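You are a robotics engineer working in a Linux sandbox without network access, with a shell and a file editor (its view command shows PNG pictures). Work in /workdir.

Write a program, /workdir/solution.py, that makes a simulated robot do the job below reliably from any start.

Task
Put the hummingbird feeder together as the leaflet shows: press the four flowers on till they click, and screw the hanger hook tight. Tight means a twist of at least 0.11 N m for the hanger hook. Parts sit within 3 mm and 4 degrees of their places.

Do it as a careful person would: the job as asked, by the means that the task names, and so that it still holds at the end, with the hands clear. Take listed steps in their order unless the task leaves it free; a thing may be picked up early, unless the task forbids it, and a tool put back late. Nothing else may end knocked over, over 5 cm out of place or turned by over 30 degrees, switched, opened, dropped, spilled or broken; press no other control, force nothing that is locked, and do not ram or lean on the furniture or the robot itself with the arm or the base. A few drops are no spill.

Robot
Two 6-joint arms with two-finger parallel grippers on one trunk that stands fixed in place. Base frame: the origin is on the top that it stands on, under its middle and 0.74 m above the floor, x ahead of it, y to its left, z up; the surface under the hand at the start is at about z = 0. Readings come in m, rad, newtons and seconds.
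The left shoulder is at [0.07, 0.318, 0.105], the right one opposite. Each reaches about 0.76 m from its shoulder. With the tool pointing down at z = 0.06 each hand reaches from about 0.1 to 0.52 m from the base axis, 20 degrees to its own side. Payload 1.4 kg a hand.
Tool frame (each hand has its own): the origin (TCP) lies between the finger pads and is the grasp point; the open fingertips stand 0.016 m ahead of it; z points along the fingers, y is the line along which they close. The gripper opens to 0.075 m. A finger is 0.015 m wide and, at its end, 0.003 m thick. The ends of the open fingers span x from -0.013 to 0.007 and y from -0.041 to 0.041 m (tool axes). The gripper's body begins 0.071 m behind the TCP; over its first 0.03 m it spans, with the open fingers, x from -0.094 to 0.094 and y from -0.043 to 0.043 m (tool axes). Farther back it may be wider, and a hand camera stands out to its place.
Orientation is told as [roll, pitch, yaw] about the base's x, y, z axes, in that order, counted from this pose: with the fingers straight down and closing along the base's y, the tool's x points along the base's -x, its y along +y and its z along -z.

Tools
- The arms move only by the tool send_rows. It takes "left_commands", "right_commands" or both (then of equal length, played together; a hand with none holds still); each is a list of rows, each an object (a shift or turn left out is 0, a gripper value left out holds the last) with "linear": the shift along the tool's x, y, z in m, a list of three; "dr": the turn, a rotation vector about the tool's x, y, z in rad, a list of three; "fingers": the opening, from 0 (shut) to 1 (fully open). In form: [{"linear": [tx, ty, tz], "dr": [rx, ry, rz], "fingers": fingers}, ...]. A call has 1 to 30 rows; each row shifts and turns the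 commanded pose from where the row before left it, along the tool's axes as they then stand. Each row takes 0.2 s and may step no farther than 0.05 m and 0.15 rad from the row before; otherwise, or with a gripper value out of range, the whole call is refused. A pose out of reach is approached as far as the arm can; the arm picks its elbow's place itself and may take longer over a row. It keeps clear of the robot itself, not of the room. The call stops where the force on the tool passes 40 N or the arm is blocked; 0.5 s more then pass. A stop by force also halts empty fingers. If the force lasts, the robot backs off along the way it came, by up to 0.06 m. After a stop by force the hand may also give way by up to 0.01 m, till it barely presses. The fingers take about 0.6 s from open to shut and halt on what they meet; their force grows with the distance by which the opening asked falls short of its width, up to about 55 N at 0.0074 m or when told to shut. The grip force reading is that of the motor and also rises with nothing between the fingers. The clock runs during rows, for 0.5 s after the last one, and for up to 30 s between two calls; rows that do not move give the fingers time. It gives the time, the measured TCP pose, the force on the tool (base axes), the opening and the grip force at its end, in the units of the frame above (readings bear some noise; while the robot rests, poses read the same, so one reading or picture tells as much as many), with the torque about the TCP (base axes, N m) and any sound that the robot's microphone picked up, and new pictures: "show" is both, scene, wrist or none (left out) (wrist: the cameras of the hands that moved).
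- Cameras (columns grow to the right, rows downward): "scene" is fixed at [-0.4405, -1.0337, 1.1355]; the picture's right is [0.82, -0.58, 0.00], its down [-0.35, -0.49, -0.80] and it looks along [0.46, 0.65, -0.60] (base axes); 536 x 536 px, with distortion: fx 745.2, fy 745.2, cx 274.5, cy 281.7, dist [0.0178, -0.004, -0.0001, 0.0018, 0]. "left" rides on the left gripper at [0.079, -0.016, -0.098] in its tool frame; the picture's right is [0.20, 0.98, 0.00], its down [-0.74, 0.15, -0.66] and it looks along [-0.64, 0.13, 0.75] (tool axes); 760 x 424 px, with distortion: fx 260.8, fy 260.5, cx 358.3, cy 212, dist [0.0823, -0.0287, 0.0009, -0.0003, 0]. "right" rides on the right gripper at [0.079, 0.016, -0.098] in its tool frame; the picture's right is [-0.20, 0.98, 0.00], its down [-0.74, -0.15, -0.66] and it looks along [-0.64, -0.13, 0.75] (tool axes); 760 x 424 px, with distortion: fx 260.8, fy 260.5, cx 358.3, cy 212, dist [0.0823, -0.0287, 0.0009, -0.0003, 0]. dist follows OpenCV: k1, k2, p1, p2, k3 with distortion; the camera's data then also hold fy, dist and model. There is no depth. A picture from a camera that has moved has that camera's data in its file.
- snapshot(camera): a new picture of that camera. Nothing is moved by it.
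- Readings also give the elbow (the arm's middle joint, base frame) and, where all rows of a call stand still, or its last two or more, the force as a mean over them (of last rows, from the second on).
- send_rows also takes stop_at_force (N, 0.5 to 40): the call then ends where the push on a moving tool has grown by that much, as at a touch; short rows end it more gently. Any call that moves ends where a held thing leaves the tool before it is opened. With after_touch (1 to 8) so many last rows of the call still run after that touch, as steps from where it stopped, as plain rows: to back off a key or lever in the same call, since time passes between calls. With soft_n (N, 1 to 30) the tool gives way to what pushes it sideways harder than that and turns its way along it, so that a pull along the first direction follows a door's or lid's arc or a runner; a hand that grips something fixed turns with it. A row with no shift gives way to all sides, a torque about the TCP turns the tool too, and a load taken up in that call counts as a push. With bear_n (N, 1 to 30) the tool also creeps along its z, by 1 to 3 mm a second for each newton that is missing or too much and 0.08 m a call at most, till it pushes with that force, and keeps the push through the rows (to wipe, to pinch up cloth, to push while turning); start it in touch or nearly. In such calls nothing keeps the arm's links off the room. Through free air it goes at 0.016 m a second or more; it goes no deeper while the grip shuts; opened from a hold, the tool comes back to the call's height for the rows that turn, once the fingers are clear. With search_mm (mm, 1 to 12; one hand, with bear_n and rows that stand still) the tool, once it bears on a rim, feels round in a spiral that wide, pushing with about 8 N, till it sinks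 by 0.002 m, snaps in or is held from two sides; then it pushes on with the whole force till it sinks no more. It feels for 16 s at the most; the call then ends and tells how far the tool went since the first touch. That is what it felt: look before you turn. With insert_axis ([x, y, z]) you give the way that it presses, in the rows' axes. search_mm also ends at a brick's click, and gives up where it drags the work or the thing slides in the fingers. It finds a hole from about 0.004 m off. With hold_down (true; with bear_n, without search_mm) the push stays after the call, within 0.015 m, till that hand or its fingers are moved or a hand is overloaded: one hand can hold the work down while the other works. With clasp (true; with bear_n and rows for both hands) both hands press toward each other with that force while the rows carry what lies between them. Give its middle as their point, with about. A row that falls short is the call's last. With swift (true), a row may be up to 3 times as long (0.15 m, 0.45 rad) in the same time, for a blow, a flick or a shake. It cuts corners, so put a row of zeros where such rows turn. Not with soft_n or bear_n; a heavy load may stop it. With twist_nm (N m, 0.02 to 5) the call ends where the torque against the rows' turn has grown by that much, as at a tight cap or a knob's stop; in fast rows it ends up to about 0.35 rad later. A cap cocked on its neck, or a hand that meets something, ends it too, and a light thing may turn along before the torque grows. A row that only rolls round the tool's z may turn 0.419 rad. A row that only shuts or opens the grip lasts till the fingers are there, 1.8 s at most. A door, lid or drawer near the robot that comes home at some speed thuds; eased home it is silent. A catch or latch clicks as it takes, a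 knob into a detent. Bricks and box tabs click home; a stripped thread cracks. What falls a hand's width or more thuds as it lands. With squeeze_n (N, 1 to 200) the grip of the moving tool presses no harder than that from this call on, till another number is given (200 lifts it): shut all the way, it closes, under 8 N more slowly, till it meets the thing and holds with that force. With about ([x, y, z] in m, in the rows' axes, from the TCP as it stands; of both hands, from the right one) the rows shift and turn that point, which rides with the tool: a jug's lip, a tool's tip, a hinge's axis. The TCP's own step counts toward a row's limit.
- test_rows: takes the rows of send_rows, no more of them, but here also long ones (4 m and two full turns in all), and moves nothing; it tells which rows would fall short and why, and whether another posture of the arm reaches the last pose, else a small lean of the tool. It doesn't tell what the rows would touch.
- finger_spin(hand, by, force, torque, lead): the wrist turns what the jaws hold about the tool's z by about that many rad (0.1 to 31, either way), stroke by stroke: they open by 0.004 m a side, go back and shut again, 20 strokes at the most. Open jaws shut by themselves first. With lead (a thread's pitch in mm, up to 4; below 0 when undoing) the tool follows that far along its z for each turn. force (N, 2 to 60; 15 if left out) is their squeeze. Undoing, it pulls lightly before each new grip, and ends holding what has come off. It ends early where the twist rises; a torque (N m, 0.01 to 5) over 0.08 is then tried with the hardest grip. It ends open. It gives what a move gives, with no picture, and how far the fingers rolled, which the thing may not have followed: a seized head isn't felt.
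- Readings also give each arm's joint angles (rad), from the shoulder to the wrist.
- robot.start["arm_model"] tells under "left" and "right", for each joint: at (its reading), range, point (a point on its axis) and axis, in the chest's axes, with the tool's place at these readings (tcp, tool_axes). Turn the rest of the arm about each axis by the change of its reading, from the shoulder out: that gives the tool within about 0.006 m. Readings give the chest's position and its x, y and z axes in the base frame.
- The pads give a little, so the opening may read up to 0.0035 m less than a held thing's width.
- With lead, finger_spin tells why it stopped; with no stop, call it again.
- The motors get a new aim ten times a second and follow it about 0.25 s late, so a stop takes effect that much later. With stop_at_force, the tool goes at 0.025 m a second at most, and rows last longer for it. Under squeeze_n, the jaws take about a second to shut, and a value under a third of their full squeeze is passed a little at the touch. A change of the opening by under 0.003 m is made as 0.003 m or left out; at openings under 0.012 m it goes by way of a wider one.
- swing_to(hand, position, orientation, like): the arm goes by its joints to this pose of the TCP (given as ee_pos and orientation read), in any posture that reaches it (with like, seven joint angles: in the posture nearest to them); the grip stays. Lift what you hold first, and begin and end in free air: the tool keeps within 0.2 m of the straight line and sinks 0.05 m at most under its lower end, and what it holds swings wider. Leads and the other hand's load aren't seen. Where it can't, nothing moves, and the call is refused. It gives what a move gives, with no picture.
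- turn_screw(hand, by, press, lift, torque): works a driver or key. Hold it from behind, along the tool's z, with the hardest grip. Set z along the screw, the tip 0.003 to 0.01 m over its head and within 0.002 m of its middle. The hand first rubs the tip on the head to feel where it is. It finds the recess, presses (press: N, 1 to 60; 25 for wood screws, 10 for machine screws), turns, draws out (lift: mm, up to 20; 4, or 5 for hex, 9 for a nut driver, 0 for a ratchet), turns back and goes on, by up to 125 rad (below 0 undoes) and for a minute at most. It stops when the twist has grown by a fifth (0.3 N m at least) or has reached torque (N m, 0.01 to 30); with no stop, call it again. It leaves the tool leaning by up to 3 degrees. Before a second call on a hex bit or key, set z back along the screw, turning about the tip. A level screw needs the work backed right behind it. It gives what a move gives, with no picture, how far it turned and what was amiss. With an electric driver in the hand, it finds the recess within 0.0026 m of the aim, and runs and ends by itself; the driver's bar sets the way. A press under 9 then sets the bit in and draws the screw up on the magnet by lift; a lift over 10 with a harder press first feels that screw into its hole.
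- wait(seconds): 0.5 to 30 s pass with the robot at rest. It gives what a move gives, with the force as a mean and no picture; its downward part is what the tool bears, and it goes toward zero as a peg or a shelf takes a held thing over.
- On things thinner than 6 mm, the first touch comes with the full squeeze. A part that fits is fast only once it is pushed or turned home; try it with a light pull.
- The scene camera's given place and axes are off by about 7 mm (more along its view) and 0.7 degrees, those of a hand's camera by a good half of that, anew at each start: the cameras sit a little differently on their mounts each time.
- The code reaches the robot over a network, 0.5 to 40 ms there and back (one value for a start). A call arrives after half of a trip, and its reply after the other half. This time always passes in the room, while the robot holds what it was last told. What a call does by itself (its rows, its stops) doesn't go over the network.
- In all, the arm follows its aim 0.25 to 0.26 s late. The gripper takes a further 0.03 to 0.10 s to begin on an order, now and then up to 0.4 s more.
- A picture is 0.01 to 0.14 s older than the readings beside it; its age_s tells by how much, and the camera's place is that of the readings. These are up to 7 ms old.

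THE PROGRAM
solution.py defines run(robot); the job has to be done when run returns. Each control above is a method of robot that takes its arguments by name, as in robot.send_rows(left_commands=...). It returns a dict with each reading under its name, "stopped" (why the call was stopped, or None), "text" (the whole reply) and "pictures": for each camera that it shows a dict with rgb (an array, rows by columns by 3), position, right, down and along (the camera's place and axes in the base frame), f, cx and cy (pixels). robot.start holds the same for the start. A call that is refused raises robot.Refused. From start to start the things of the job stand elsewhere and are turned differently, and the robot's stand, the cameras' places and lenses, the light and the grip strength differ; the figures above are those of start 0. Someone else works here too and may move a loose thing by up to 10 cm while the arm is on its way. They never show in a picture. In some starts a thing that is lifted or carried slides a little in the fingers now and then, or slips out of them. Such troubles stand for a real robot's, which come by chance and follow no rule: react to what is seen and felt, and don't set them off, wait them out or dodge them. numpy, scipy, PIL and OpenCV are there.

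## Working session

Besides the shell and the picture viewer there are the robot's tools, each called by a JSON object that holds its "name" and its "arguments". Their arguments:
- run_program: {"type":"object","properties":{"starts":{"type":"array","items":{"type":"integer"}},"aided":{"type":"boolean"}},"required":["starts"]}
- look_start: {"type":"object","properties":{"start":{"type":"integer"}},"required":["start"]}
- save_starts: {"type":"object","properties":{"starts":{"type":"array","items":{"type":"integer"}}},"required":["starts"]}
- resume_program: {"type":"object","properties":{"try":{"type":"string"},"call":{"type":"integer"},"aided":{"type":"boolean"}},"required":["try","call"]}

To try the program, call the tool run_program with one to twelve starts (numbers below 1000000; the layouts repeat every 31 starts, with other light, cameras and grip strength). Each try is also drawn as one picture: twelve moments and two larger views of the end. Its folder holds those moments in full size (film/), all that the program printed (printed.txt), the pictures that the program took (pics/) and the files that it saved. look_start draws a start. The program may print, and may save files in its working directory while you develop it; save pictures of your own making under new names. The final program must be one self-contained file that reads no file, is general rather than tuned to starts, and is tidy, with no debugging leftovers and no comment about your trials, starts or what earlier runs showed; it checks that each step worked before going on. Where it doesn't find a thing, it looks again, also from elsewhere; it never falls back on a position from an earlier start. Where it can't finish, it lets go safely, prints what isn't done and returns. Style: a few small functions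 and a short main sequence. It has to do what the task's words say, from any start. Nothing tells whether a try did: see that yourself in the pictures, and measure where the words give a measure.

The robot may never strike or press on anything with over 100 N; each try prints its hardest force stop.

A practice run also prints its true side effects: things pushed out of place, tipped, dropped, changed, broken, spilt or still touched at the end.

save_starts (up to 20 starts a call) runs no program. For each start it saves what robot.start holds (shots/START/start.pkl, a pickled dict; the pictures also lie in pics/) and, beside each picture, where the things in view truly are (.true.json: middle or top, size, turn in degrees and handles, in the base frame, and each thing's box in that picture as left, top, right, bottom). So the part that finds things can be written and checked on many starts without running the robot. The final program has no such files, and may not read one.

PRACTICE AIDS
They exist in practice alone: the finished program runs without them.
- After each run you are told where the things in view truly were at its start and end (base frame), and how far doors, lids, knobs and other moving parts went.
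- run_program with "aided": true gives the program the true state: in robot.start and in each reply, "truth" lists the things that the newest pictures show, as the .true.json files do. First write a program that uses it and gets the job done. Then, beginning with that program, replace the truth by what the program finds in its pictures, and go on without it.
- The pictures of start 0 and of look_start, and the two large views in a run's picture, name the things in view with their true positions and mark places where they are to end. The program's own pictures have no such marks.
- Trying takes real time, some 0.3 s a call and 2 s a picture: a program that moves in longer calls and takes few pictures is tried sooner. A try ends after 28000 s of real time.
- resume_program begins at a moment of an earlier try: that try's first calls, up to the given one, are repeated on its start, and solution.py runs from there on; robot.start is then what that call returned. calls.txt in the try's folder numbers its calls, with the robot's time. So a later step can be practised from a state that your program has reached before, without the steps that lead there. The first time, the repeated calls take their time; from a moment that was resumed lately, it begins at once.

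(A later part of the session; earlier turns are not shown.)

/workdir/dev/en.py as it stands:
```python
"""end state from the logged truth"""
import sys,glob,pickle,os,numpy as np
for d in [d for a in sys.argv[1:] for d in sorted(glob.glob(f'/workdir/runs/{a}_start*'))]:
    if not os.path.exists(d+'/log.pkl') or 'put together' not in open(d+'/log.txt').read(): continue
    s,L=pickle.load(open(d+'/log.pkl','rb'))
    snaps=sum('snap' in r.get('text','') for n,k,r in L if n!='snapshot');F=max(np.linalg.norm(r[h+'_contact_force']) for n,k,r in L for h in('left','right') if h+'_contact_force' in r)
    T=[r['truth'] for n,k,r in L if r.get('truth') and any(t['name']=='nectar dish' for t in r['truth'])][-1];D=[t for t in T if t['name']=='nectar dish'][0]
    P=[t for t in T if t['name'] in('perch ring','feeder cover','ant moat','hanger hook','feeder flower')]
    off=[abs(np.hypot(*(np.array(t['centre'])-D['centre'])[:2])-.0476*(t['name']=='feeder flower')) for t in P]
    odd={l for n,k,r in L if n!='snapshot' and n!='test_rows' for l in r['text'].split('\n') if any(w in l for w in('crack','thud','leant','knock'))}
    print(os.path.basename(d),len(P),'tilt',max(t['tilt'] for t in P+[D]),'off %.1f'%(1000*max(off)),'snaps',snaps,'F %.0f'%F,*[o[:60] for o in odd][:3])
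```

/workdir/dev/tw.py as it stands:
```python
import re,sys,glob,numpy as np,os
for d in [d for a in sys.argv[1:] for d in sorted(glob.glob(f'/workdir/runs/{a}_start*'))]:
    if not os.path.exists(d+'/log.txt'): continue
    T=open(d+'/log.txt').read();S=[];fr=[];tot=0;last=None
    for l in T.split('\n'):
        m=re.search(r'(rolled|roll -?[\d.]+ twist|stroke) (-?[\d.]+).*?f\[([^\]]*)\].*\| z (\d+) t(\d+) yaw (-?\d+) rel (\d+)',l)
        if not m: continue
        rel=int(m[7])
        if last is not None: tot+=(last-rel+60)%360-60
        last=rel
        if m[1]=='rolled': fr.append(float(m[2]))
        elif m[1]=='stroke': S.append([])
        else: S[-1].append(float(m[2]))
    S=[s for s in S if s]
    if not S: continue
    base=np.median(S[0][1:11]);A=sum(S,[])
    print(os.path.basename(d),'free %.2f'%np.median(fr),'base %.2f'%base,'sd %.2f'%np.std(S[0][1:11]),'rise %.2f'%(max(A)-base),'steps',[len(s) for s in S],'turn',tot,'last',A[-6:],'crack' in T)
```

{"name": "run_program", "arguments": {"starts": [229,230,231,232,233,234,235,236,237,238,239,240], "aided": true}}

```text
start 229: the program ran to its end; ended at 1096 s after 736 calls; force stops 0; side effects: none; picture: runs/044_start229/film.png
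truly, at the start (base frame, m): nectar dish middle [0.299, 0.154, 0.048], turned -147.0 degrees; perch ring middle [0.37, 0.377, 0.006], turned -136.0 degrees; feeder cover middle [0.14, -0.117, 0.015], turned -110.0 degrees; ant moat middle [0.594, 0.426, 0.013], turned 94.0 degrees; feeder flower middle [0.166, 0.247, 0.008], turned 76.0 degrees; feeder flower middle [0.265, -0.002, 0.008], turned 88.0 degrees; feeder flower middle [0.207, 0.055, 0.008], turned 28.0 degrees; feeder flower middle [0.011, 0.101, 0.008], turned 30.0 degrees; hanger hook middle [0.723, 0.411, 0.012], turned -30.0 degrees; hook block middle [0.659, 0.368, 0.01], turned -129.0 degrees; feeder leaflet middle [0.621, 0.044, 0.133], turned -139.0 degrees; blue pot middle [0.691, 0.599, 0.037], turned -135.0 degrees; purple pot middle [0.752, 0.537, 0.037], turned -135.0 degrees
truly, at the end (base frame, m): nectar dish middle [0.277, 0.155, 0.048], turned -166.0 degrees; perch ring middle [0.277, 0.155, 0.024], turned 158.0 degrees; feeder cover middle [0.278, 0.155, 0.05], turned -98.0 degrees; ant moat middle [0.278, 0.155, 0.077], turned -8.0 degrees; feeder flower middle [0.316, 0.184, 0.054], turned -128.0 degrees; feeder flower middle [0.306, 0.117, 0.054], turned 112.0 degrees; feeder flower middle [0.239, 0.126, 0.054], turned -139.0 degrees; feeder flower middle [0.249, 0.194, 0.054], turned 101.0 degrees; hanger hook middle [0.277, 0.155, 0.149], turned -106.0 degrees; side window handle middle [0.414, -0.405, 0.537], turned to 0.0 degrees (shut 0.0, open 90.0)
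truly, parts that move: side window handle turns from 0 (shut) to 90 (open) degrees: 0 at the start, 0 to 0 on the way, 0 at the end; side window casement turns from 0 (shut) to 80 (open) degrees: 0 at the start, 0 to 0 on the way, 0 at the end
p0@124 p1@160 p2@201 p3@244 p4@284 p5@324 p6@376 p7@471 p8@600 | The feeder is put together.

start 230: the program ran to its end; ended at 935 s after 606 calls; force stops 0; side effects: none; picture: runs/044_start230/film.png
truly, at the start (base frame, m): nectar dish middle [0.35, 0.13, 0.048], turned -90.0 degrees; perch ring middle [0.244, 0.369, 0.006], turned 92.0 degrees; feeder cover middle [0.532, -0.126, 0.015], turned -117.0 degrees; ant moat middle [0.309, 0.571, 0.013], turned 144.0 degrees; feeder flower middle [0.2, 0.21, 0.008], turned 86.0 degrees; feeder flower middle [0.301, -0.031, 0.008], turned -167.0 degrees; feeder flower middle [0.307, -0.083, 0.008], turned -6.0 degrees; hanger hook middle [0.3, 0.243, 0.012], turned 82.0 degrees; feeder leaflet middle [0.579, 0.258, 0.133], turned -100.0 degrees; hook block middle [0.395, 0.515, 0.01], turned -90.0 degrees; yellow plant label middle [0.441, 0.7, 0.03], turned -90.0 degrees; purple pot middle [0.352, 0.712, 0.037], turned -90.0 degrees
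truly, at the end (base frame, m): nectar dish middle [0.339, 0.144, 0.048], turned -111.0 degrees; perch ring middle [0.34, 0.144, 0.024], turned -36.0 degrees; feeder cover middle [0.339, 0.145, 0.05], turned -65.0 degrees; ant moat middle [0.339, 0.144, 0.077], turned 20.0 degrees; feeder flower middle [0.384, 0.128, 0.054], turned -15.0 degrees; feeder flower middle [0.355, 0.19, 0.054], turned 159.0 degrees; feeder flower middle [0.322, 0.1, 0.054], turned 155.0 degrees; feeder flower middle [0.294, 0.161, 0.054], turned 29.0 degrees; hanger hook middle [0.339, 0.144, 0.149], turned -86.0 degrees; hook block middle [0.395, 0.515, 0.01], turned -90.0 degrees; feeder leaflet middle [0.579, 0.258, 0.133], turned -100.0 degrees; blue pot middle [0.265, 0.712, 0.037], turned -90.0 degrees
p0@75 p1@140 p2@183 p3@227 p4@265 p5@314 p6@356 p7@396 p8@478 | The feeder is put together.

start 231: the program ran to its end; ended at 994 s after 650 calls; force stops 0; side effects: none; picture: runs/044_start231/film.png
truly, at the start (base frame, m): nectar dish middle [0.381, 0.235, 0.048], turned 32.0 degrees; perch ring middle [0.361, 0.466, 0.006], turned -91.0 degrees; feeder cover middle [0.483, -0.032, 0.015], turned 7.0 degrees; ant moat middle [0.272, 0.676, 0.013], turned -145.0 degrees; feeder flower middle [0.309, 0.081, 0.008], turned -1.0 degrees; feeder flower middle [0.155, -0.161, 0.008], turned 15.0 degrees; feeder flower middle [0.135, 0.17, 0.008], turned -179.0 degrees; feeder flower middle [0.217, 0.265, 0.008], turned 2.0 degrees; hanger hook middle [0.181, 0.588, 0.009], turned 88.0 degrees; feeder leaflet middle [0.613, 0.316, 0.133], turned -89.0 degrees; hook block middle [0.395, 0.615, 0.01], turned -90.0 degrees
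truly, at the end (base frame, m): nectar dish middle [0.365, 0.289, 0.048], turned -36.0 degrees; perch ring middle [0.365, 0.289, 0.024], turned 153.0 degrees; feeder cover middle [0.365, 0.289, 0.05], turned 50.0 degrees; ant moat middle [0.365, 0.289, 0.077], turned 71.0 degrees; feeder flower middle [0.369, 0.242, 0.054], turned -32.0 degrees; feeder flower middle [0.413, 0.293, 0.054], turned 24.0 degrees; feeder flower middle [0.361, 0.337, 0.054], turned 124.0 degrees; feeder flower middle [0.317, 0.286, 0.054], turned 177.0 degrees; hanger hook middle [0.365, 0.289, 0.149], turned -140.0 degrees; hook block middle [0.395, 0.615, 0.01], turned -90.0 degrees; feeder leaflet middle [0.613, 0.316, 0.133], turned -89.0 degrees
p0@72 p1@109 p2@184 p3@223 p4@264 p5@301 p6@343 p7@382 p8@484 | The feeder is put together.

start 232: the program ran to its end; ended at 887 s after 580 calls; force stops 0; side effects: none; picture: runs/044_start232/film.png
truly, at the start (base frame, m): nectar dish middle [0.359, 0.138, 0.048], turned -175.0 degrees; perch ring middle [0.36, 0.405, 0.006], turned -90.0 degrees; feeder cover middle [0.448, -0.063, 0.015], turned -152.0 degrees; ant moat middle [0.163, 0.474, 0.013], turned -69.0 degrees; feeder flower middle [0.206, 0.399, 0.008], turned 108.0 degrees; feeder flower middle [0.29, -0.117, 0.008], turned 54.0 degrees; feeder flower middle [0.24, 0.066, 0.008], turned -48.0 degrees; feeder flower middle [0.134, -0.031, 0.008], turned 125.0 degrees; hanger hook middle [0.308, 0.427, 0.019], turned 158.0 degrees; feeder leaflet middle [0.592, 0.329, 0.133], turned -86.0 degrees; hook block middle [0.395, 0.565, 0.01], turned -90.0 degrees
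truly, at the end (base frame, m): nectar dish middle [0.34, 0.145, 0.048], turned 167.0 degrees; perch ring middle [0.34, 0.145, 0.024], turned -134.0 degrees; feeder cover middle [0.34, 0.144, 0.05], turned -145.0 degrees; ant moat middle [0.341, 0.145, 0.077], turned -159.0 degrees; feeder flower middle [0.293, 0.152, 0.054], turned 12.0 degrees; feeder flower middle [0.332, 0.097, 0.054], turned 15.0 degrees; feeder flower middle [0.387, 0.136, 0.054], turned -101.0 degrees; feeder flower middle [0.348, 0.191, 0.054], turned -107.0 degrees; hanger hook middle [0.34, 0.145, 0.149], turned -94.0 degrees; hook block middle [0.395, 0.565, 0.01], turned -90.0 degrees; feeder leaflet middle [0.592, 0.329, 0.133], turned -86.0 degrees
p0@73 p1@137 p2@177 p3@217 p4@258 p5@300 p6@338 p7@375 p8@450 | The feeder is put together.

start 233: the program ran to its end; ended at 885 s after 598 calls; force stops 0; side effects: none; picture: runs/044_start233/film.png
truly, at the start (base frame, m): nectar dish middle [0.42, 0.151, 0.048], turned 77.0 degrees; perch ring middle [0.342, 0.399, 0.006], turned 144.0 degrees; feeder cover middle [0.17, -0.069, 0.015], turned -24.0 degrees; ant moat middle [0.537, 0.314, 0.013], turned 138.0 degrees; feeder flower middle [0.236, 0.079, 0.008], turned 167.0 degrees; feeder flower middle [0.304, -0.021, 0.008], turned -147.0 degrees; feeder flower middle [0.21, 0.231, 0.008], turned -39.0 degrees; feeder flower middle [0.039, 0.103, 0.008], turned 61.0 degrees; hanger hook middle [0.555, 0.489, 0.009], turned -61.0 degrees; hook block middle [0.643, 0.368, 0.01], turned -135.0 degrees; feeder leaflet middle [0.643, 0.051, 0.133], turned -137.0 degrees; blue pot middle [0.691, 0.599, 0.037], turned -135.0 degrees; purple pot middle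 [0.752, 0.537, 0.037], turned -135.0 degrees
truly, at the end (base frame, m): nectar dish middle [0.402, 0.167, 0.048], turned 58.0 degrees; perch ring middle [0.403, 0.166, 0.024], turned 41.0 degrees; feeder cover middle [0.403, 0.166, 0.05], turned 70.0 degrees; ant moat middle [0.403, 0.167, 0.077], turned 79.0 degrees; feeder flower middle [0.382, 0.21, 0.054], turned 147.0 degrees; feeder flower middle [0.359, 0.146, 0.054], turned -74.0 degrees; feeder flower middle [0.446, 0.187, 0.054], turned -29.0 degrees; feeder flower middle [0.423, 0.123, 0.054], turned -109.0 degrees; hanger hook middle [0.402, 0.167, 0.149], turned -60.0 degrees
truly, parts that move: side window handle turns from 0 (shut) to 90 (open) degrees: 0 at the start, 0 to 0 on the way, 0 at the end
p0@72 p1@111 p2@151 p3@189 p4@232 p5@302 p6@340 p7@381 p8@474 | The feeder is put together.

start 234: the program ran to its end; ended at 994 s after 669 calls; force stops 0; side effects: none; picture: runs/044_start234/film.png
truly, at the start (base frame, m): nectar dish middle [0.38, -0.289, 0.048], turned 32.0 degrees; perch ring middle [0.34, -0.058, 0.006], turned -93.0 degrees; feeder cover middle [0.191, -0.664, 0.015], turned -152.0 degrees; ant moat middle [0.28, 0.172, 0.013], turned -107.0 degrees; feeder flower middle [0.242, -0.238, 0.008], turned 143.0 degrees; feeder flower middle [0.135, -0.261, 0.008], turned 60.0 degrees; feeder flower middle [0.227, -0.488, 0.008], turned -66.0 degrees; feeder flower middle [0.227, -0.388, 0.008], turned 174.0 degrees; hanger hook middle [0.211, -0.12, 0.009], turned -109.0 degrees; yellow plant label middle [0.441, 0.3, 0.03], turned -90.0 degrees; purple pot middle [0.352, 0.312, 0.037], turned -90.0 degrees; pink plant label middle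 [0.439, 0.34, 0.03], turned -90.0 degrees; purple plant label middle [0.439, 0.38, 0.03], turned -90.0 degrees; label stand middle [0.44, 0.36, 0.011], turned -90.0 degrees; yellow pot middle [0.352, 0.4, 0.037], turned -90.0 degrees; blue plant label middle [0.439, 0.42, 0.03], turned -90.0 degrees
truly, at the end (base frame, m): nectar dish middle [0.358, -0.272, 0.048], turned -9.0 degrees; perch ring middle [0.358, -0.272, 0.024], turned 167.0 degrees; feeder cover middle [0.357, -0.271, 0.05], turned -116.0 degrees; ant moat middle [0.358, -0.271, 0.077], turned 58.0 degrees; feeder flower middle [0.312, -0.287, 0.054], turned 17.0 degrees; feeder flower middle [0.342, -0.226, 0.054], turned 116.0 degrees; feeder flower middle [0.403, -0.256, 0.054], turned 58.0 degrees; feeder flower middle [0.372, -0.317, 0.054], turned 167.0 degrees; hanger hook middle [0.358, -0.272, 0.149], turned 86.0 degrees; blue pot middle [0.265, 0.312, 0.037], turned -90.0 degrees; pink pot middle [0.265, 0.4, 0.037], turned -90.0 degrees; hook block middle [0.395, 0.115, 0.01], turned -90.0 degrees; feeder leaflet middle [0.62, -0.193, 0.133], turned -89.0 degrees
p0@75 p1@115 p2@159 p3@199 p4@241 p5@325 p6@365 p7@434 p8@512 | The feeder is put together.

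start 235: the program ran to its end; ended at 913 s after 610 calls; force stops 0; side effects: none; picture: runs/044_start235/film.png
truly, at the start (base frame, m): nectar dish middle [0.354, -0.218, 0.048], turned -112.0 degrees; perch ring middle [0.332, 0.046, 0.006], turned -92.0 degrees; feeder cover middle [0.427, -0.427, 0.015], turned 177.0 degrees; ant moat middle [0.101, 0.088, 0.013], turned 142.0 degrees; feeder flower middle [0.093, -0.053, 0.008], turned 40.0 degrees; feeder flower middle [0.468, -0.086, 0.008], turned 172.0 degrees; feeder flower middle [0.237, -0.39, 0.008], turned -45.0 degrees; feeder flower middle [0.307, -0.357, 0.008], turned -128.0 degrees; hanger hook middle [0.364, 0.249, 0.011], turned 140.0 degrees; yellow plant label middle [0.441, 0.4, 0.03], turned -90.0 degrees; purple pot middle [0.352, 0.412, 0.037], turned -90.0 degrees; hook block middle [0.296, 0.236, 0.01], turned -75.0 degrees; pink plant label middle [0.439, 0.44, 0.03], turned -90.0 degrees; blue pot middle [0.265, 0.412, 0.037], turned -90.0 degrees; label stand middle [0.44, 0.46, 0.011], turned -90.0 degrees; purple plant label middle [0.439, 0.48, 0.03], turned -90.0 degrees
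truly, at the end (base frame, m): nectar dish middle [0.34, -0.215, 0.048], turned -144.0 degrees; perch ring middle [0.339, -0.214, 0.024], turned -137.0 degrees; feeder cover middle [0.339, -0.215, 0.05], turned 163.0 degrees; ant moat middle [0.34, -0.215, 0.077], turned 107.0 degrees; feeder flower middle [0.382, -0.192, 0.054], turned 75.0 degrees; feeder flower middle [0.317, -0.172, 0.054], turned 115.0 degrees; feeder flower middle [0.296, -0.237, 0.054], turned 169.0 degrees; feeder flower middle [0.361, -0.257, 0.054], turned 124.0 degrees; hanger hook middle [0.34, -0.215, 0.149], turned -60.0 degrees; blue pot middle [0.265, 0.412, 0.037], turned -90.0 degrees; purple pot middle [0.352, 0.412, 0.037], turned -90.0 degrees; pink pot middle [0.265, 0.5, 0.037], turned -90.0 degrees; hook block middle [0.296, 0.236, 0.01], turned -75.0 degrees; yellow pot middle [0.352, 0.5, 0.037], turned -90.0 degrees; yellow plant label middle [0.441, 0.4, 0.03], turned -90.0 degrees; label stand middle [0.44, 0.46, 0.011], turned -90.0 degrees
p0@79 p1@118 p2@161 p3@199 p4@237 p5@287 p6@326 p7@369 p8@476 | The feeder is put together.

start 236: the program ran to its end; ended at 1001 s after 658 calls; force stops 0; side effects: none; picture: runs/044_start236/film.png
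truly, at the start (base frame, m): nectar dish middle [0.194, 0.149, 0.048], turned 85.0 degrees; perch ring middle [0.379, 0.41, 0.006], turned -89.0 degrees; feeder cover middle [0.454, -0.119, 0.015], turned 73.0 degrees; ant moat middle [0.159, 0.388, 0.013], turned 134.0 degrees; feeder flower middle [0.348, 0.022, 0.008], turned -154.0 degrees; feeder flower middle [0.281, -0.059, 0.008], turned 85.0 degrees; feeder flower middle [0.212, -0.07, 0.008], turned -36.0 degrees; feeder flower middle [0.404, 0.193, 0.008], turned -87.0 degrees; hanger hook middle [0.385, 0.37, 0.014], turned 111.0 degrees; feeder leaflet middle [0.614, 0.225, 0.133], turned -89.0 degrees; hook block middle [0.395, 0.565, 0.01], turned -90.0 degrees
truly, at the end (base frame, m): nectar dish middle [0.189, 0.166, 0.048], turned 55.0 degrees; perch ring middle [0.189, 0.167, 0.024], turned -146.0 degrees; feeder cover middle [0.189, 0.167, 0.05], turned 103.0 degrees; ant moat middle [0.189, 0.166, 0.077], turned 74.0 degrees; feeder flower middle [0.23, 0.141, 0.054], turned 173.0 degrees; feeder flower middle [0.215, 0.207, 0.054], turned 15.0 degrees; feeder flower middle [0.149, 0.193, 0.054], turned -9.0 degrees; feeder flower middle [0.163, 0.127, 0.054], turned 125.0 degrees; hanger hook middle [0.189, 0.166, 0.149], turned -107.0 degrees; hook block middle [0.395, 0.565, 0.01], turned -90.0 degrees; feeder leaflet middle [0.614, 0.225, 0.133], turned -89.0 degrees
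p0@72 p1@137 p2@181 p3@243 p4@293 p5@331 p6@369 p7@409 p8@526 | The feeder is put together.

start 237: the program ran to its end; ended at 1020 s after 658 calls; force stops 0; side effects: none; picture: runs/044_start237/film.png
truly, at the start (base frame, m): nectar dish middle [0.289, 0.101, 0.048], turned -95.0 degrees; perch ring middle [0.253, 0.305, 0.006], turned -89.0 degrees; feeder cover middle [0.427, -0.152, 0.015], turned -157.0 degrees; ant moat middle [0.22, 0.474, 0.013], turned -45.0 degrees; feeder flower middle [0.267, -0.168, 0.008], turned 113.0 degrees; feeder flower middle [0.062, 0.111, 0.008], turned 108.0 degrees; feeder flower middle [0.229, -0.083, 0.008], turned -74.0 degrees; feeder flower middle [0.08, -0.021, 0.008], turned -160.0 degrees; hanger hook middle [0.355, 0.295, 0.014], turned 39.0 degrees; feeder leaflet middle [0.562, 0.216, 0.133], turned -88.0 degrees; hook block middle [0.345, 0.515, 0.01], turned -90.0 degrees; yellow plant label middle [0.391, 0.7, 0.03], turned -90.0 degrees
truly, at the end (base frame, m): nectar dish middle [0.263, 0.099, 0.048], turned -147.0 degrees; perch ring middle [0.263, 0.098, 0.024], turned 114.0 degrees; feeder cover middle [0.264, 0.098, 0.05], turned -179.0 degrees; ant moat middle [0.263, 0.099, 0.077], turned 139.0 degrees; feeder flower middle [0.229, 0.132, 0.054], turned 54.0 degrees; feeder flower middle [0.297, 0.133, 0.054], turned 129.0 degrees; feeder flower middle [0.298, 0.065, 0.054], turned -31.0 degrees; feeder flower middle [0.23, 0.064, 0.054], turned 22.0 degrees; hanger hook middle [0.263, 0.099, 0.149], turned -122.0 degrees; hook block middle [0.345, 0.515, 0.01], turned -90.0 degrees; feeder leaflet middle [0.562, 0.216, 0.133], turned -88.0 degrees; blue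 pot middle [0.215, 0.712, 0.037], turned -90.0 degrees; purple pot middle [0.302, 0.712, 0.037], turned -90.0 degrees
p0@70 p1@135 p2@177 p3@219 p4@257 p5@331 p6@372 p7@414 p8@527 | The feeder is put together.

start 238: the program ran to its end; ended at 885 s after 589 calls; force stops 0; side effects: none; picture: runs/044_start238/film.png
truly, at the start (base frame, m): nectar dish middle [0.36, -0.266, 0.048], turned 82.0 degrees; perch ring middle [0.383, -0.049, 0.006], turned -86.0 degrees; feeder cover middle [0.271, -0.495, 0.015], turned 74.0 degrees; ant moat middle [0.143, 0.011, 0.013], turned 80.0 degrees; feeder flower middle [0.235, -0.299, 0.008], turned -72.0 degrees; feeder flower middle [0.208, -0.229, 0.008], turned -45.0 degrees; feeder flower middle [0.456, -0.409, 0.008], turned 154.0 degrees; feeder flower middle [0.396, -0.527, 0.008], turned -7.0 degrees; hanger hook middle [0.499, 0.06, 0.009], turned 108.0 degrees; yellow plant label middle [0.441, 0.3, 0.03], turned -90.0 degrees; purple pot middle [0.352, 0.312, 0.037], turned -90.0 degrees; pink plant label middle [0.439, 0.34, 0.03], turned -90.0 degrees; purple plant label middle [0.439, 0.38, 0.03], turned -90.0 degrees; label stand middle [0.44, 0.36, 0.011], turned -90.0 degrees; yellow pot middle [0.352, 0.4, 0.037], turned -90.0 degrees; blue plant label middle [0.439, 0.42, 0.03], turned -90.0 degrees
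truly, at the end (base frame, m): nectar dish middle [0.349, -0.275, 0.048], turned 67.0 degrees; perch ring middle [0.349, -0.274, 0.024], turned -135.0 degrees; feeder cover middle [0.348, -0.275, 0.05], turned 136.0 degrees; ant moat middle [0.349, -0.274, 0.077], turned -39.0 degrees; feeder flower middle [0.347, -0.227, 0.054], turned 9.0 degrees; feeder flower middle [0.396, -0.274, 0.054], turned -37.0 degrees; feeder flower middle [0.3, -0.276, 0.054], turned -176.0 degrees; feeder flower middle [0.349, -0.323, 0.054], turned -41.0 degrees; hanger hook middle [0.349, -0.275, 0.149], turned 125.0 degrees; blue pot middle [0.265, 0.312, 0.037], turned -90.0 degrees; purple pot middle [0.352, 0.312, 0.037], turned -90.0 degrees
p0@71 p1@109 p2@151 p3@191 p4@231 p5@270 p6@308 p7@345 p8@457 | The feeder is put together.

start 239: the program ran to its end; ended at 1167 s after 780 calls; force stops 0; side effects: none; picture: runs/044_start239/film.png
truly, at the start (base frame, m): nectar dish middle [0.365, 0.145, 0.048], turned 175.0 degrees; perch ring middle [0.224, 0.385, 0.006], turned 87.0 degrees; feeder cover middle [0.408, -0.159, 0.015], turned -41.0 degrees; ant moat middle [0.415, 0.394, 0.013], turned -25.0 degrees; feeder flower middle [0.264, -0.137, 0.008], turned -132.0 degrees; feeder flower middle [0.216, 0.123, 0.008], turned -69.0 degrees; feeder flower middle [0.132, 0.112, 0.008], turned 96.0 degrees; feeder flower middle [0.297, -0.004, 0.008], turned 39.0 degrees; hanger hook middle [0.524, 0.512, 0.009], turned 97.0 degrees; feeder leaflet middle [0.597, 0.211, 0.133], turned -93.0 degrees; hook block middle [0.435, 0.532, 0.01], turned -79.0 degrees; yellow plant label middle [0.441, 0.7, 0.03], turned -90.0 degrees; purple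 pot middle [0.352, 0.712, 0.037], turned -90.0 degrees
truly, at the end (base frame, m): nectar dish middle [0.338, 0.16, 0.048], turned 139.0 degrees; perch ring middle [0.337, 0.16, 0.024], turned -49.0 degrees; feeder cover middle [0.338, 0.16, 0.05], turned -7.0 degrees; ant moat middle [0.338, 0.16, 0.077], turned -89.0 degrees; feeder flower middle [0.376, 0.19, 0.054], turned -27.0 degrees; feeder flower middle [0.308, 0.198, 0.054], turned -91.0 degrees; feeder flower middle [0.367, 0.123, 0.054], turned 114.0 degrees; feeder flower middle [0.3, 0.131, 0.054], turned -49.0 degrees; hanger hook middle [0.338, 0.16, 0.149], turned 96.0 degrees; hook block middle [0.435, 0.532, 0.01], turned -79.0 degrees; feeder leaflet middle [0.597, 0.211, 0.133], turned -93.0 degrees; blue pot middle [0.265, 0.712, 0.037], turned -90.0 degrees
p0@72 p1@109 <the left arm was stopped: stopped in row 7 (left hand): the h> trouble@163 p1@239 p2@278 p3@343 p4@409 p5@453 p6@496 p7@534 p8@651 | The feeder is put together.

start 240: the program ran to its end; ended at 2013 s after 1301 calls; force stops 1, the hardest at 40 N; side effects: hf hanger is still touched; picture: runs/044_start240/film.png
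truly, at the start (base frame, m): nectar dish middle [0.379, 0.207, 0.048], turned -97.0 degrees; perch ring middle [0.379, 0.422, 0.006], turned -1.0 degrees; feeder cover middle [0.396, 0.018, 0.015], turned 101.0 degrees; feeder flower middle [0.272, -0.041, 0.008], turned -176.0 degrees; feeder flower middle [0.204, -0.066, 0.008], turned 112.0 degrees; feeder flower middle [0.231, 0.133, 0.008], turned 147.0 degrees; feeder flower middle [0.095, 0.04, 0.008], turned -66.0 degrees; hanger hook middle [0.564, 0.593, 0.009], turned -29.0 degrees; feeder leaflet middle [0.624, 0.298, 0.133], turned -89.0 degrees; hook block middle [0.513, 0.595, 0.01], turned -54.0 degrees
truly, at the end (base frame, m): nectar dish middle [0.38, 0.207, 0.048], turned -97.0 degrees; perch ring middle [0.381, 0.206, 0.024], turned -50.0 degrees; feeder cover middle [0.38, 0.206, 0.05], turned 138.0 degrees; ant moat middle [0.38, 0.206, 0.077], turned 22.0 degrees; feeder flower middle [0.427, 0.209, 0.054], turned -120.0 degrees; feeder flower middle [0.382, 0.159, 0.054], turned 107.0 degrees; feeder flower middle [0.331, 0.204, 0.054], turned -167.0 degrees; feeder flower middle [0.377, 0.255, 0.054], turned 82.0 degrees; hanger hook middle [0.631, 0.566, 0.014], turned 133.0 degrees; hook block middle [0.497, 0.602, 0.01], turned -56.0 degrees; yellow plant label middle [0.441, 0.8, 0.03], turned -90.0 degrees; pink plant label middle [0.439, 0.84, 0.03], turned -90.0 degrees; label stand middle [0.44, 0.86, 0.011], turned -90.0 degrees; feeder leaflet middle [0.616, 0.29, 0.133], turned -87.0 degrees; purple pot middle [0.352, 0.812, 0.037], turned -90.0 degrees; purple plant label middle [0.439, 0.88, 0.03], turned -90.0 degrees
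truly, parts that move: side window handle turns from 0 (shut) to 90 (open) degrees: 0 at the start, 0 to 0 on the way, 0 at the end
p0@115 p1@154 p2@194 p3@235 p4@275 p5@324 p6@362 p7@401 <there is no way to take the hanger hook.> trouble@561 p7@683 <the left arm cannot reach that far.> trouble@824 p7@948 <the left arm cannot reach that far.> trouble@964 p7@1087 <the hanger hook is out of reach.> trouble@1115 p7@1239 | KeyboardInterrupt: call limit
```

```bash
cd /workdir && python dev/tw.py 044 && python dev/en.py 044 && wc -l src/*.py && cat runs/044_start240/log.txt | tail -80
```

```text
044_start229 free 0.01 base 0.04 sd 0.04 rise 0.43 steps [35] turn 1458 last [0.23, 0.26, 0.26, 0.34, 0.32, 0.48] False
044_start230 free 0.12 base 0.01 sd 0.05 rise 0.42 steps [32] turn 1434 last [0.27, 0.21, 0.22, 0.23, 0.09, 0.44] False
044_start231 free 0.04 base 0.09 sd 0.03 rise 0.37 steps [40, 13] turn 1457 last [0.2, 0.25, 0.26, 0.34, 0.35, 0.46] False
044_start232 free 0.16 base 0.03 sd 0.05 rise 0.38 steps [34] turn 1449 last [0.28, 0.21, 0.3, 0.36, 0.19, 0.41] False
044_start233 free -0.06 base -0.01 sd 0.04 rise 0.46 steps [29] turn 1428 last [0.22, 0.27, 0.26, 0.27, 0.35, 0.45] False
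044_start234 free 0.10 base 0.01 sd 0.04 rise 0.36 steps [39, 5] turn 1457 last [0.34, 0.01, 0.09, 0.06, 0.07, 0.37] False
044_start235 free 0.04 base 0.13 sd 0.03 rise 0.30 steps [36] turn 1442 last [0.15, 0.31, 0.24, 0.28, 0.43, 0.39] False
044_start236 free 0.03 base 0.17 sd 0.03 rise 0.28 steps [34] turn 1435 last [0.2, 0.29, 0.36, 0.3, 0.41, 0.45] False
044_start237 free 0.21 base 0.04 sd 0.04 rise 0.38 steps [36] turn 1429 last [0.1, 0.23, 0.3, 0.33, 0.37, 0.42] False
044_start238 free 0.07 base 0.19 sd 0.03 rise 0.34 steps [33] turn 1441 last [0.33, 0.19, 0.29, 0.23, 0.26, 0.53] False
044_start239 free 0.16 base 0.12 sd 0.04 rise 0.33 steps [32] turn 1418 last [0.27, 0.25, 0.24, 0.29, 0.4, 0.45] False
044_start229 8 tilt 0 off 1.0 snaps 4 F 22
044_start230 8 tilt 0 off 1.1 snaps 4 F 23
044_start231 8 tilt 0 off 0.6 snaps 4 F 23
044_start232 8 tilt 0 off 1.1 snaps 4 F 22
044_start233 8 tilt 0 off 1.4 snaps 4 F 23
044_start234 8 tilt 0 off 1.4 snaps 4 F 22 the right forearm leant on something, up to 10 N the right forearm leant on something, up to 12 N the right forearm leant on something, up to 6 N
044_start235 8 tilt 0 off 1.6 snaps 4 F 22 the right forearm leant on something, up to 17 N the right forearm leant on something, up to 20 N the right forearm leant on something, up to 18 N
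044_start236 8 tilt 0 off 1.0 snaps 4 F 22
044_start237 8 tilt 0 off 1.4 snaps 4 F 22
044_start238 8 tilt 0 off 1.4 snaps 4 F 23
044_start239 8 tilt 0 off 1.0 snaps 4 F 25
   89 src/a_geo.py
  129 src/b_shape.py
  158 src/c_view.py
  301 src/d_arm.py
  221 src/e_scene.py
  349 src/f_bench.py
  321 src/g_task.py
  129 src/h_screw.py
 1697 total
    hanger hook [0.29]
found [('eder', 3.3), ('hook', 0.3)]
 hook [ 27. -16.]; 
== checkpoint p7 call 1239 t 1920 cpu 241 real 2873
 awkward 0.7
 take hanger hook left cost 8.16 pitch 40 [-0.48  1.03  0.8   0.69  1.41 -0.25] 0.055
   vantage [-0.04 -0.    0.  ] [-0.89 -0.81 -0.7 ]
   spot hanger hook 0.86 0.86 [-0.3 -2.1 -3.7]
  [1252 1954s] down 25 e[ 0.1  1.7 12.5] 0.9d f[10  7  3] w54.8  stops so far: 1, the hardest at 40 N
  [1253 1955s] down 29 e[0.8 1.4 5.8] 0.8d f[-4 -2  1] w54.8  stops so far: 1, the hardest at 40 N
  [1254 1956s] down 21 e[-0.1 -0.3  4.8] 0.4d f[2 1 3] w54.8  stops so far: 1, the hardest at 40 N
  [1255 1958s] down 13 e[ 0.4 -0.7  4.2] 0.2d f[0 0 4] w54.8  stops so far: 1, the hardest at 40 N
  [1256 1959s] down 5 e[-0.4 -0.2  4.8] 0.2d f[ 0 -1  2] w54.8  stops so far: 1, the hardest at 40 N
  [1257 1961s] down -3 e[ 0.6 -0.5  4. ] 0.3d f[1 0 3] w54.8  stops so far: 1, the hardest at 40 N
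  [1258 1962s] shut e[3.9 2.  3.7] 1.2d f[ 1 -1  3] w0.0 | true z -11 tilt 97 stops so far: 1, the hardest at 40 N
 take hanger hook left cost 17.79 pitch 40 [-0.48  1.03  0.81  0.68  1.42 -0.24] 0.055
   vantage [-0.04 -0.    0.  ] [-0.89 -0.79 -0.7 ]
   spot hanger hook 0.0 0 [0.  0.  4.7]
 take hanger hook left cost 8.34 pitch 40 [-0.48  0.91  1.03  0.58  1.71  0.12] 0.055
   vantage [-0.04  0.    0.  ] [-0.89 -0.83 -0.77]
   spot hanger hook 0.86 0.86 [0.3 0.7 0.5]
  [1279 1985s] down 25 e[-0.3  0.7  4.6] 0.2d f[2 1 3] w54.6  stops so far: 1, the hardest at 40 N
  [1280 1987s] down 12 e[0.2 2.8 2.8] 0.3d f[1 2 4] w54.6  stops so far: 1, the hardest at 40 N
  [1281 1988s] down 0 e[1.1 0.8 4.2] 0.3d f[1 2 4] w54.6  stops so far: 1, the hardest at 40 N
  [1282 1989s] down -3 e[1.5 0.3 3.9] 0.4d f[1 1 4] w54.6  stops so far: 1, the hardest at 40 N
  [1283 1990s] shut e[7.  3.6 4.4] 1.9d f[-2  1  2] w0.0 | true z -12 tilt 96 stops so far: 1, the hardest at 40 N
 take hanger hook left cost 12.33 pitch 40 [-0.48  0.91  1.02  0.58  1.71  0.12] 0.055
   vantage [-0.04  0.    0.  ] [-0.89 -0.77 -0.74]
   spot hanger hook 0.89 0.89 [ 5.5 -0.1 -1.9]
  [1295 2005s] down 25 e[-0.5  0.5  1.8] 0.2d f[0 0 3] w54.5  stops so far: 1, the hardest at 40 N
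  [1296 2006s] down 12 e[0.3 1.9 4. ] 0.2d f[1 2 4] w54.5  stops so far: 1, the hardest at 40 N
  [1297 2008s] down 0 e[0.8 2.5 8.4] 0.5d f[1 1 4] w54.5  stops so far: 1, the hardest at 40 N
  [1298 2009s] down 3 e[0.5 2.2 3.8] 0.5d f[-1  2  4] w54.5  stops so far: 1, the hardest at 40 N
  [1299 2010s] down -3 e[-0.   1.4  4. ] 0.4d f[1 1 4] w54.5  stops so far: 1, the hardest at 40 N
  [1300 2012s] shut e[5.9 3.5 4.6] 2.1d f[1 2 4] w0.0 | true z -11 tilt 93 stops so far: 1, the hardest at 40 N
Traceback (most recent call last):
  File "/workdir/dev/rec.py", line 98, in main
    with contextlib.redirect_stdout(out): job(R,*state)
                                          ~~~^^^^^^^^^^
  File "/tmp/core_98410.py", line 1691, in run
    attempt(assemble, bench)
    ~~~~~~~^^^^^^^^^^^^^^^^^
  File "/tmp/core_98410.py", line 1679, in attempt
    step(bench)
    ~~~~^^^^^^^
  File "/tmp/core_98410.py", line 1671, in assemble
    fit_on(bench, shape)
    ~~~~~~^^^^^^^^^^^^^^
  File "/tmp/core_98410.py", line 1560, in fit_on
    stand(bench, part)
    ~~~~~^^^^^^^^^^^^^
  File "/tmp/core_98410.py", line 1412, in stand
    plan = fetch(bench, hook, lambda: bench.plan_shift(hook, stand=True))
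  File "/tmp/core_98410.py", line 1406, in fetch
    shift(bench, part)
    ~~~~~^^^^^^^^^^^^^
  File "/tmp/core_98410.py", line 1397, in shift
    plan = take(bench, part, lambda: bench.plan_shift(part))
  File "/tmp/core_98410.py", line 1370, in take
    if approach(plan.arm, grasp, plan.grip) and seize(plan.arm, part, grasp, plan.grip):
                                                ~~~~~^^^^^^^^^^^^^^^^^^^^^^^^^^^^^^^^^^
  File "/tmp/core_98410.py", line 1345, in seize
    arm.move(raised(grasp, HOVER))
    ~~~~~~~~^^^^^^^^^^^^^^^^^^^^^^
  File "/tmp/core_98410.py", line 601, in move
    self.follow(self.line(goal), pace, **options)
    ~~~~~~~~~~~^^^^^^^^^^^^^^^^^^^^^^^^^^^^^^^^^^
  File "/tmp/core_98410.py", line 575, in follow
    self.send(aims, **options)
    ~~~~~~~~~^^^^^^^^^^^^^^^^^
  File "/tmp/core_98410.py", line 557, in send
    self.call(rows + [{}] * rest)
    ~~~~~~~~~^^^^^^^^^^^^^^^^^^^^
  File "/tmp/core_98410.py", line 536, in call
    self.read(self.robot.send_rows(**{self.hand + '_commands': rows[first:first + 30]}))
              ~~~~~~~~~~~~~~~~~~~~^^^^^^^^^^^^^^^^^^^^^^^^^^^^^^^^^^^^^^^^^^^^^^^^^^^^^
  File "/workdir/dev/rec.py", line 52, in call
    if len(s.log)>LIMIT[0]: raise KeyboardInterrupt('call limit')
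                            ^^^^^^^^^^^^^^^^^^^^^^^^^^^^^^^^^^^^^
KeyboardInterrupt: call limit
```

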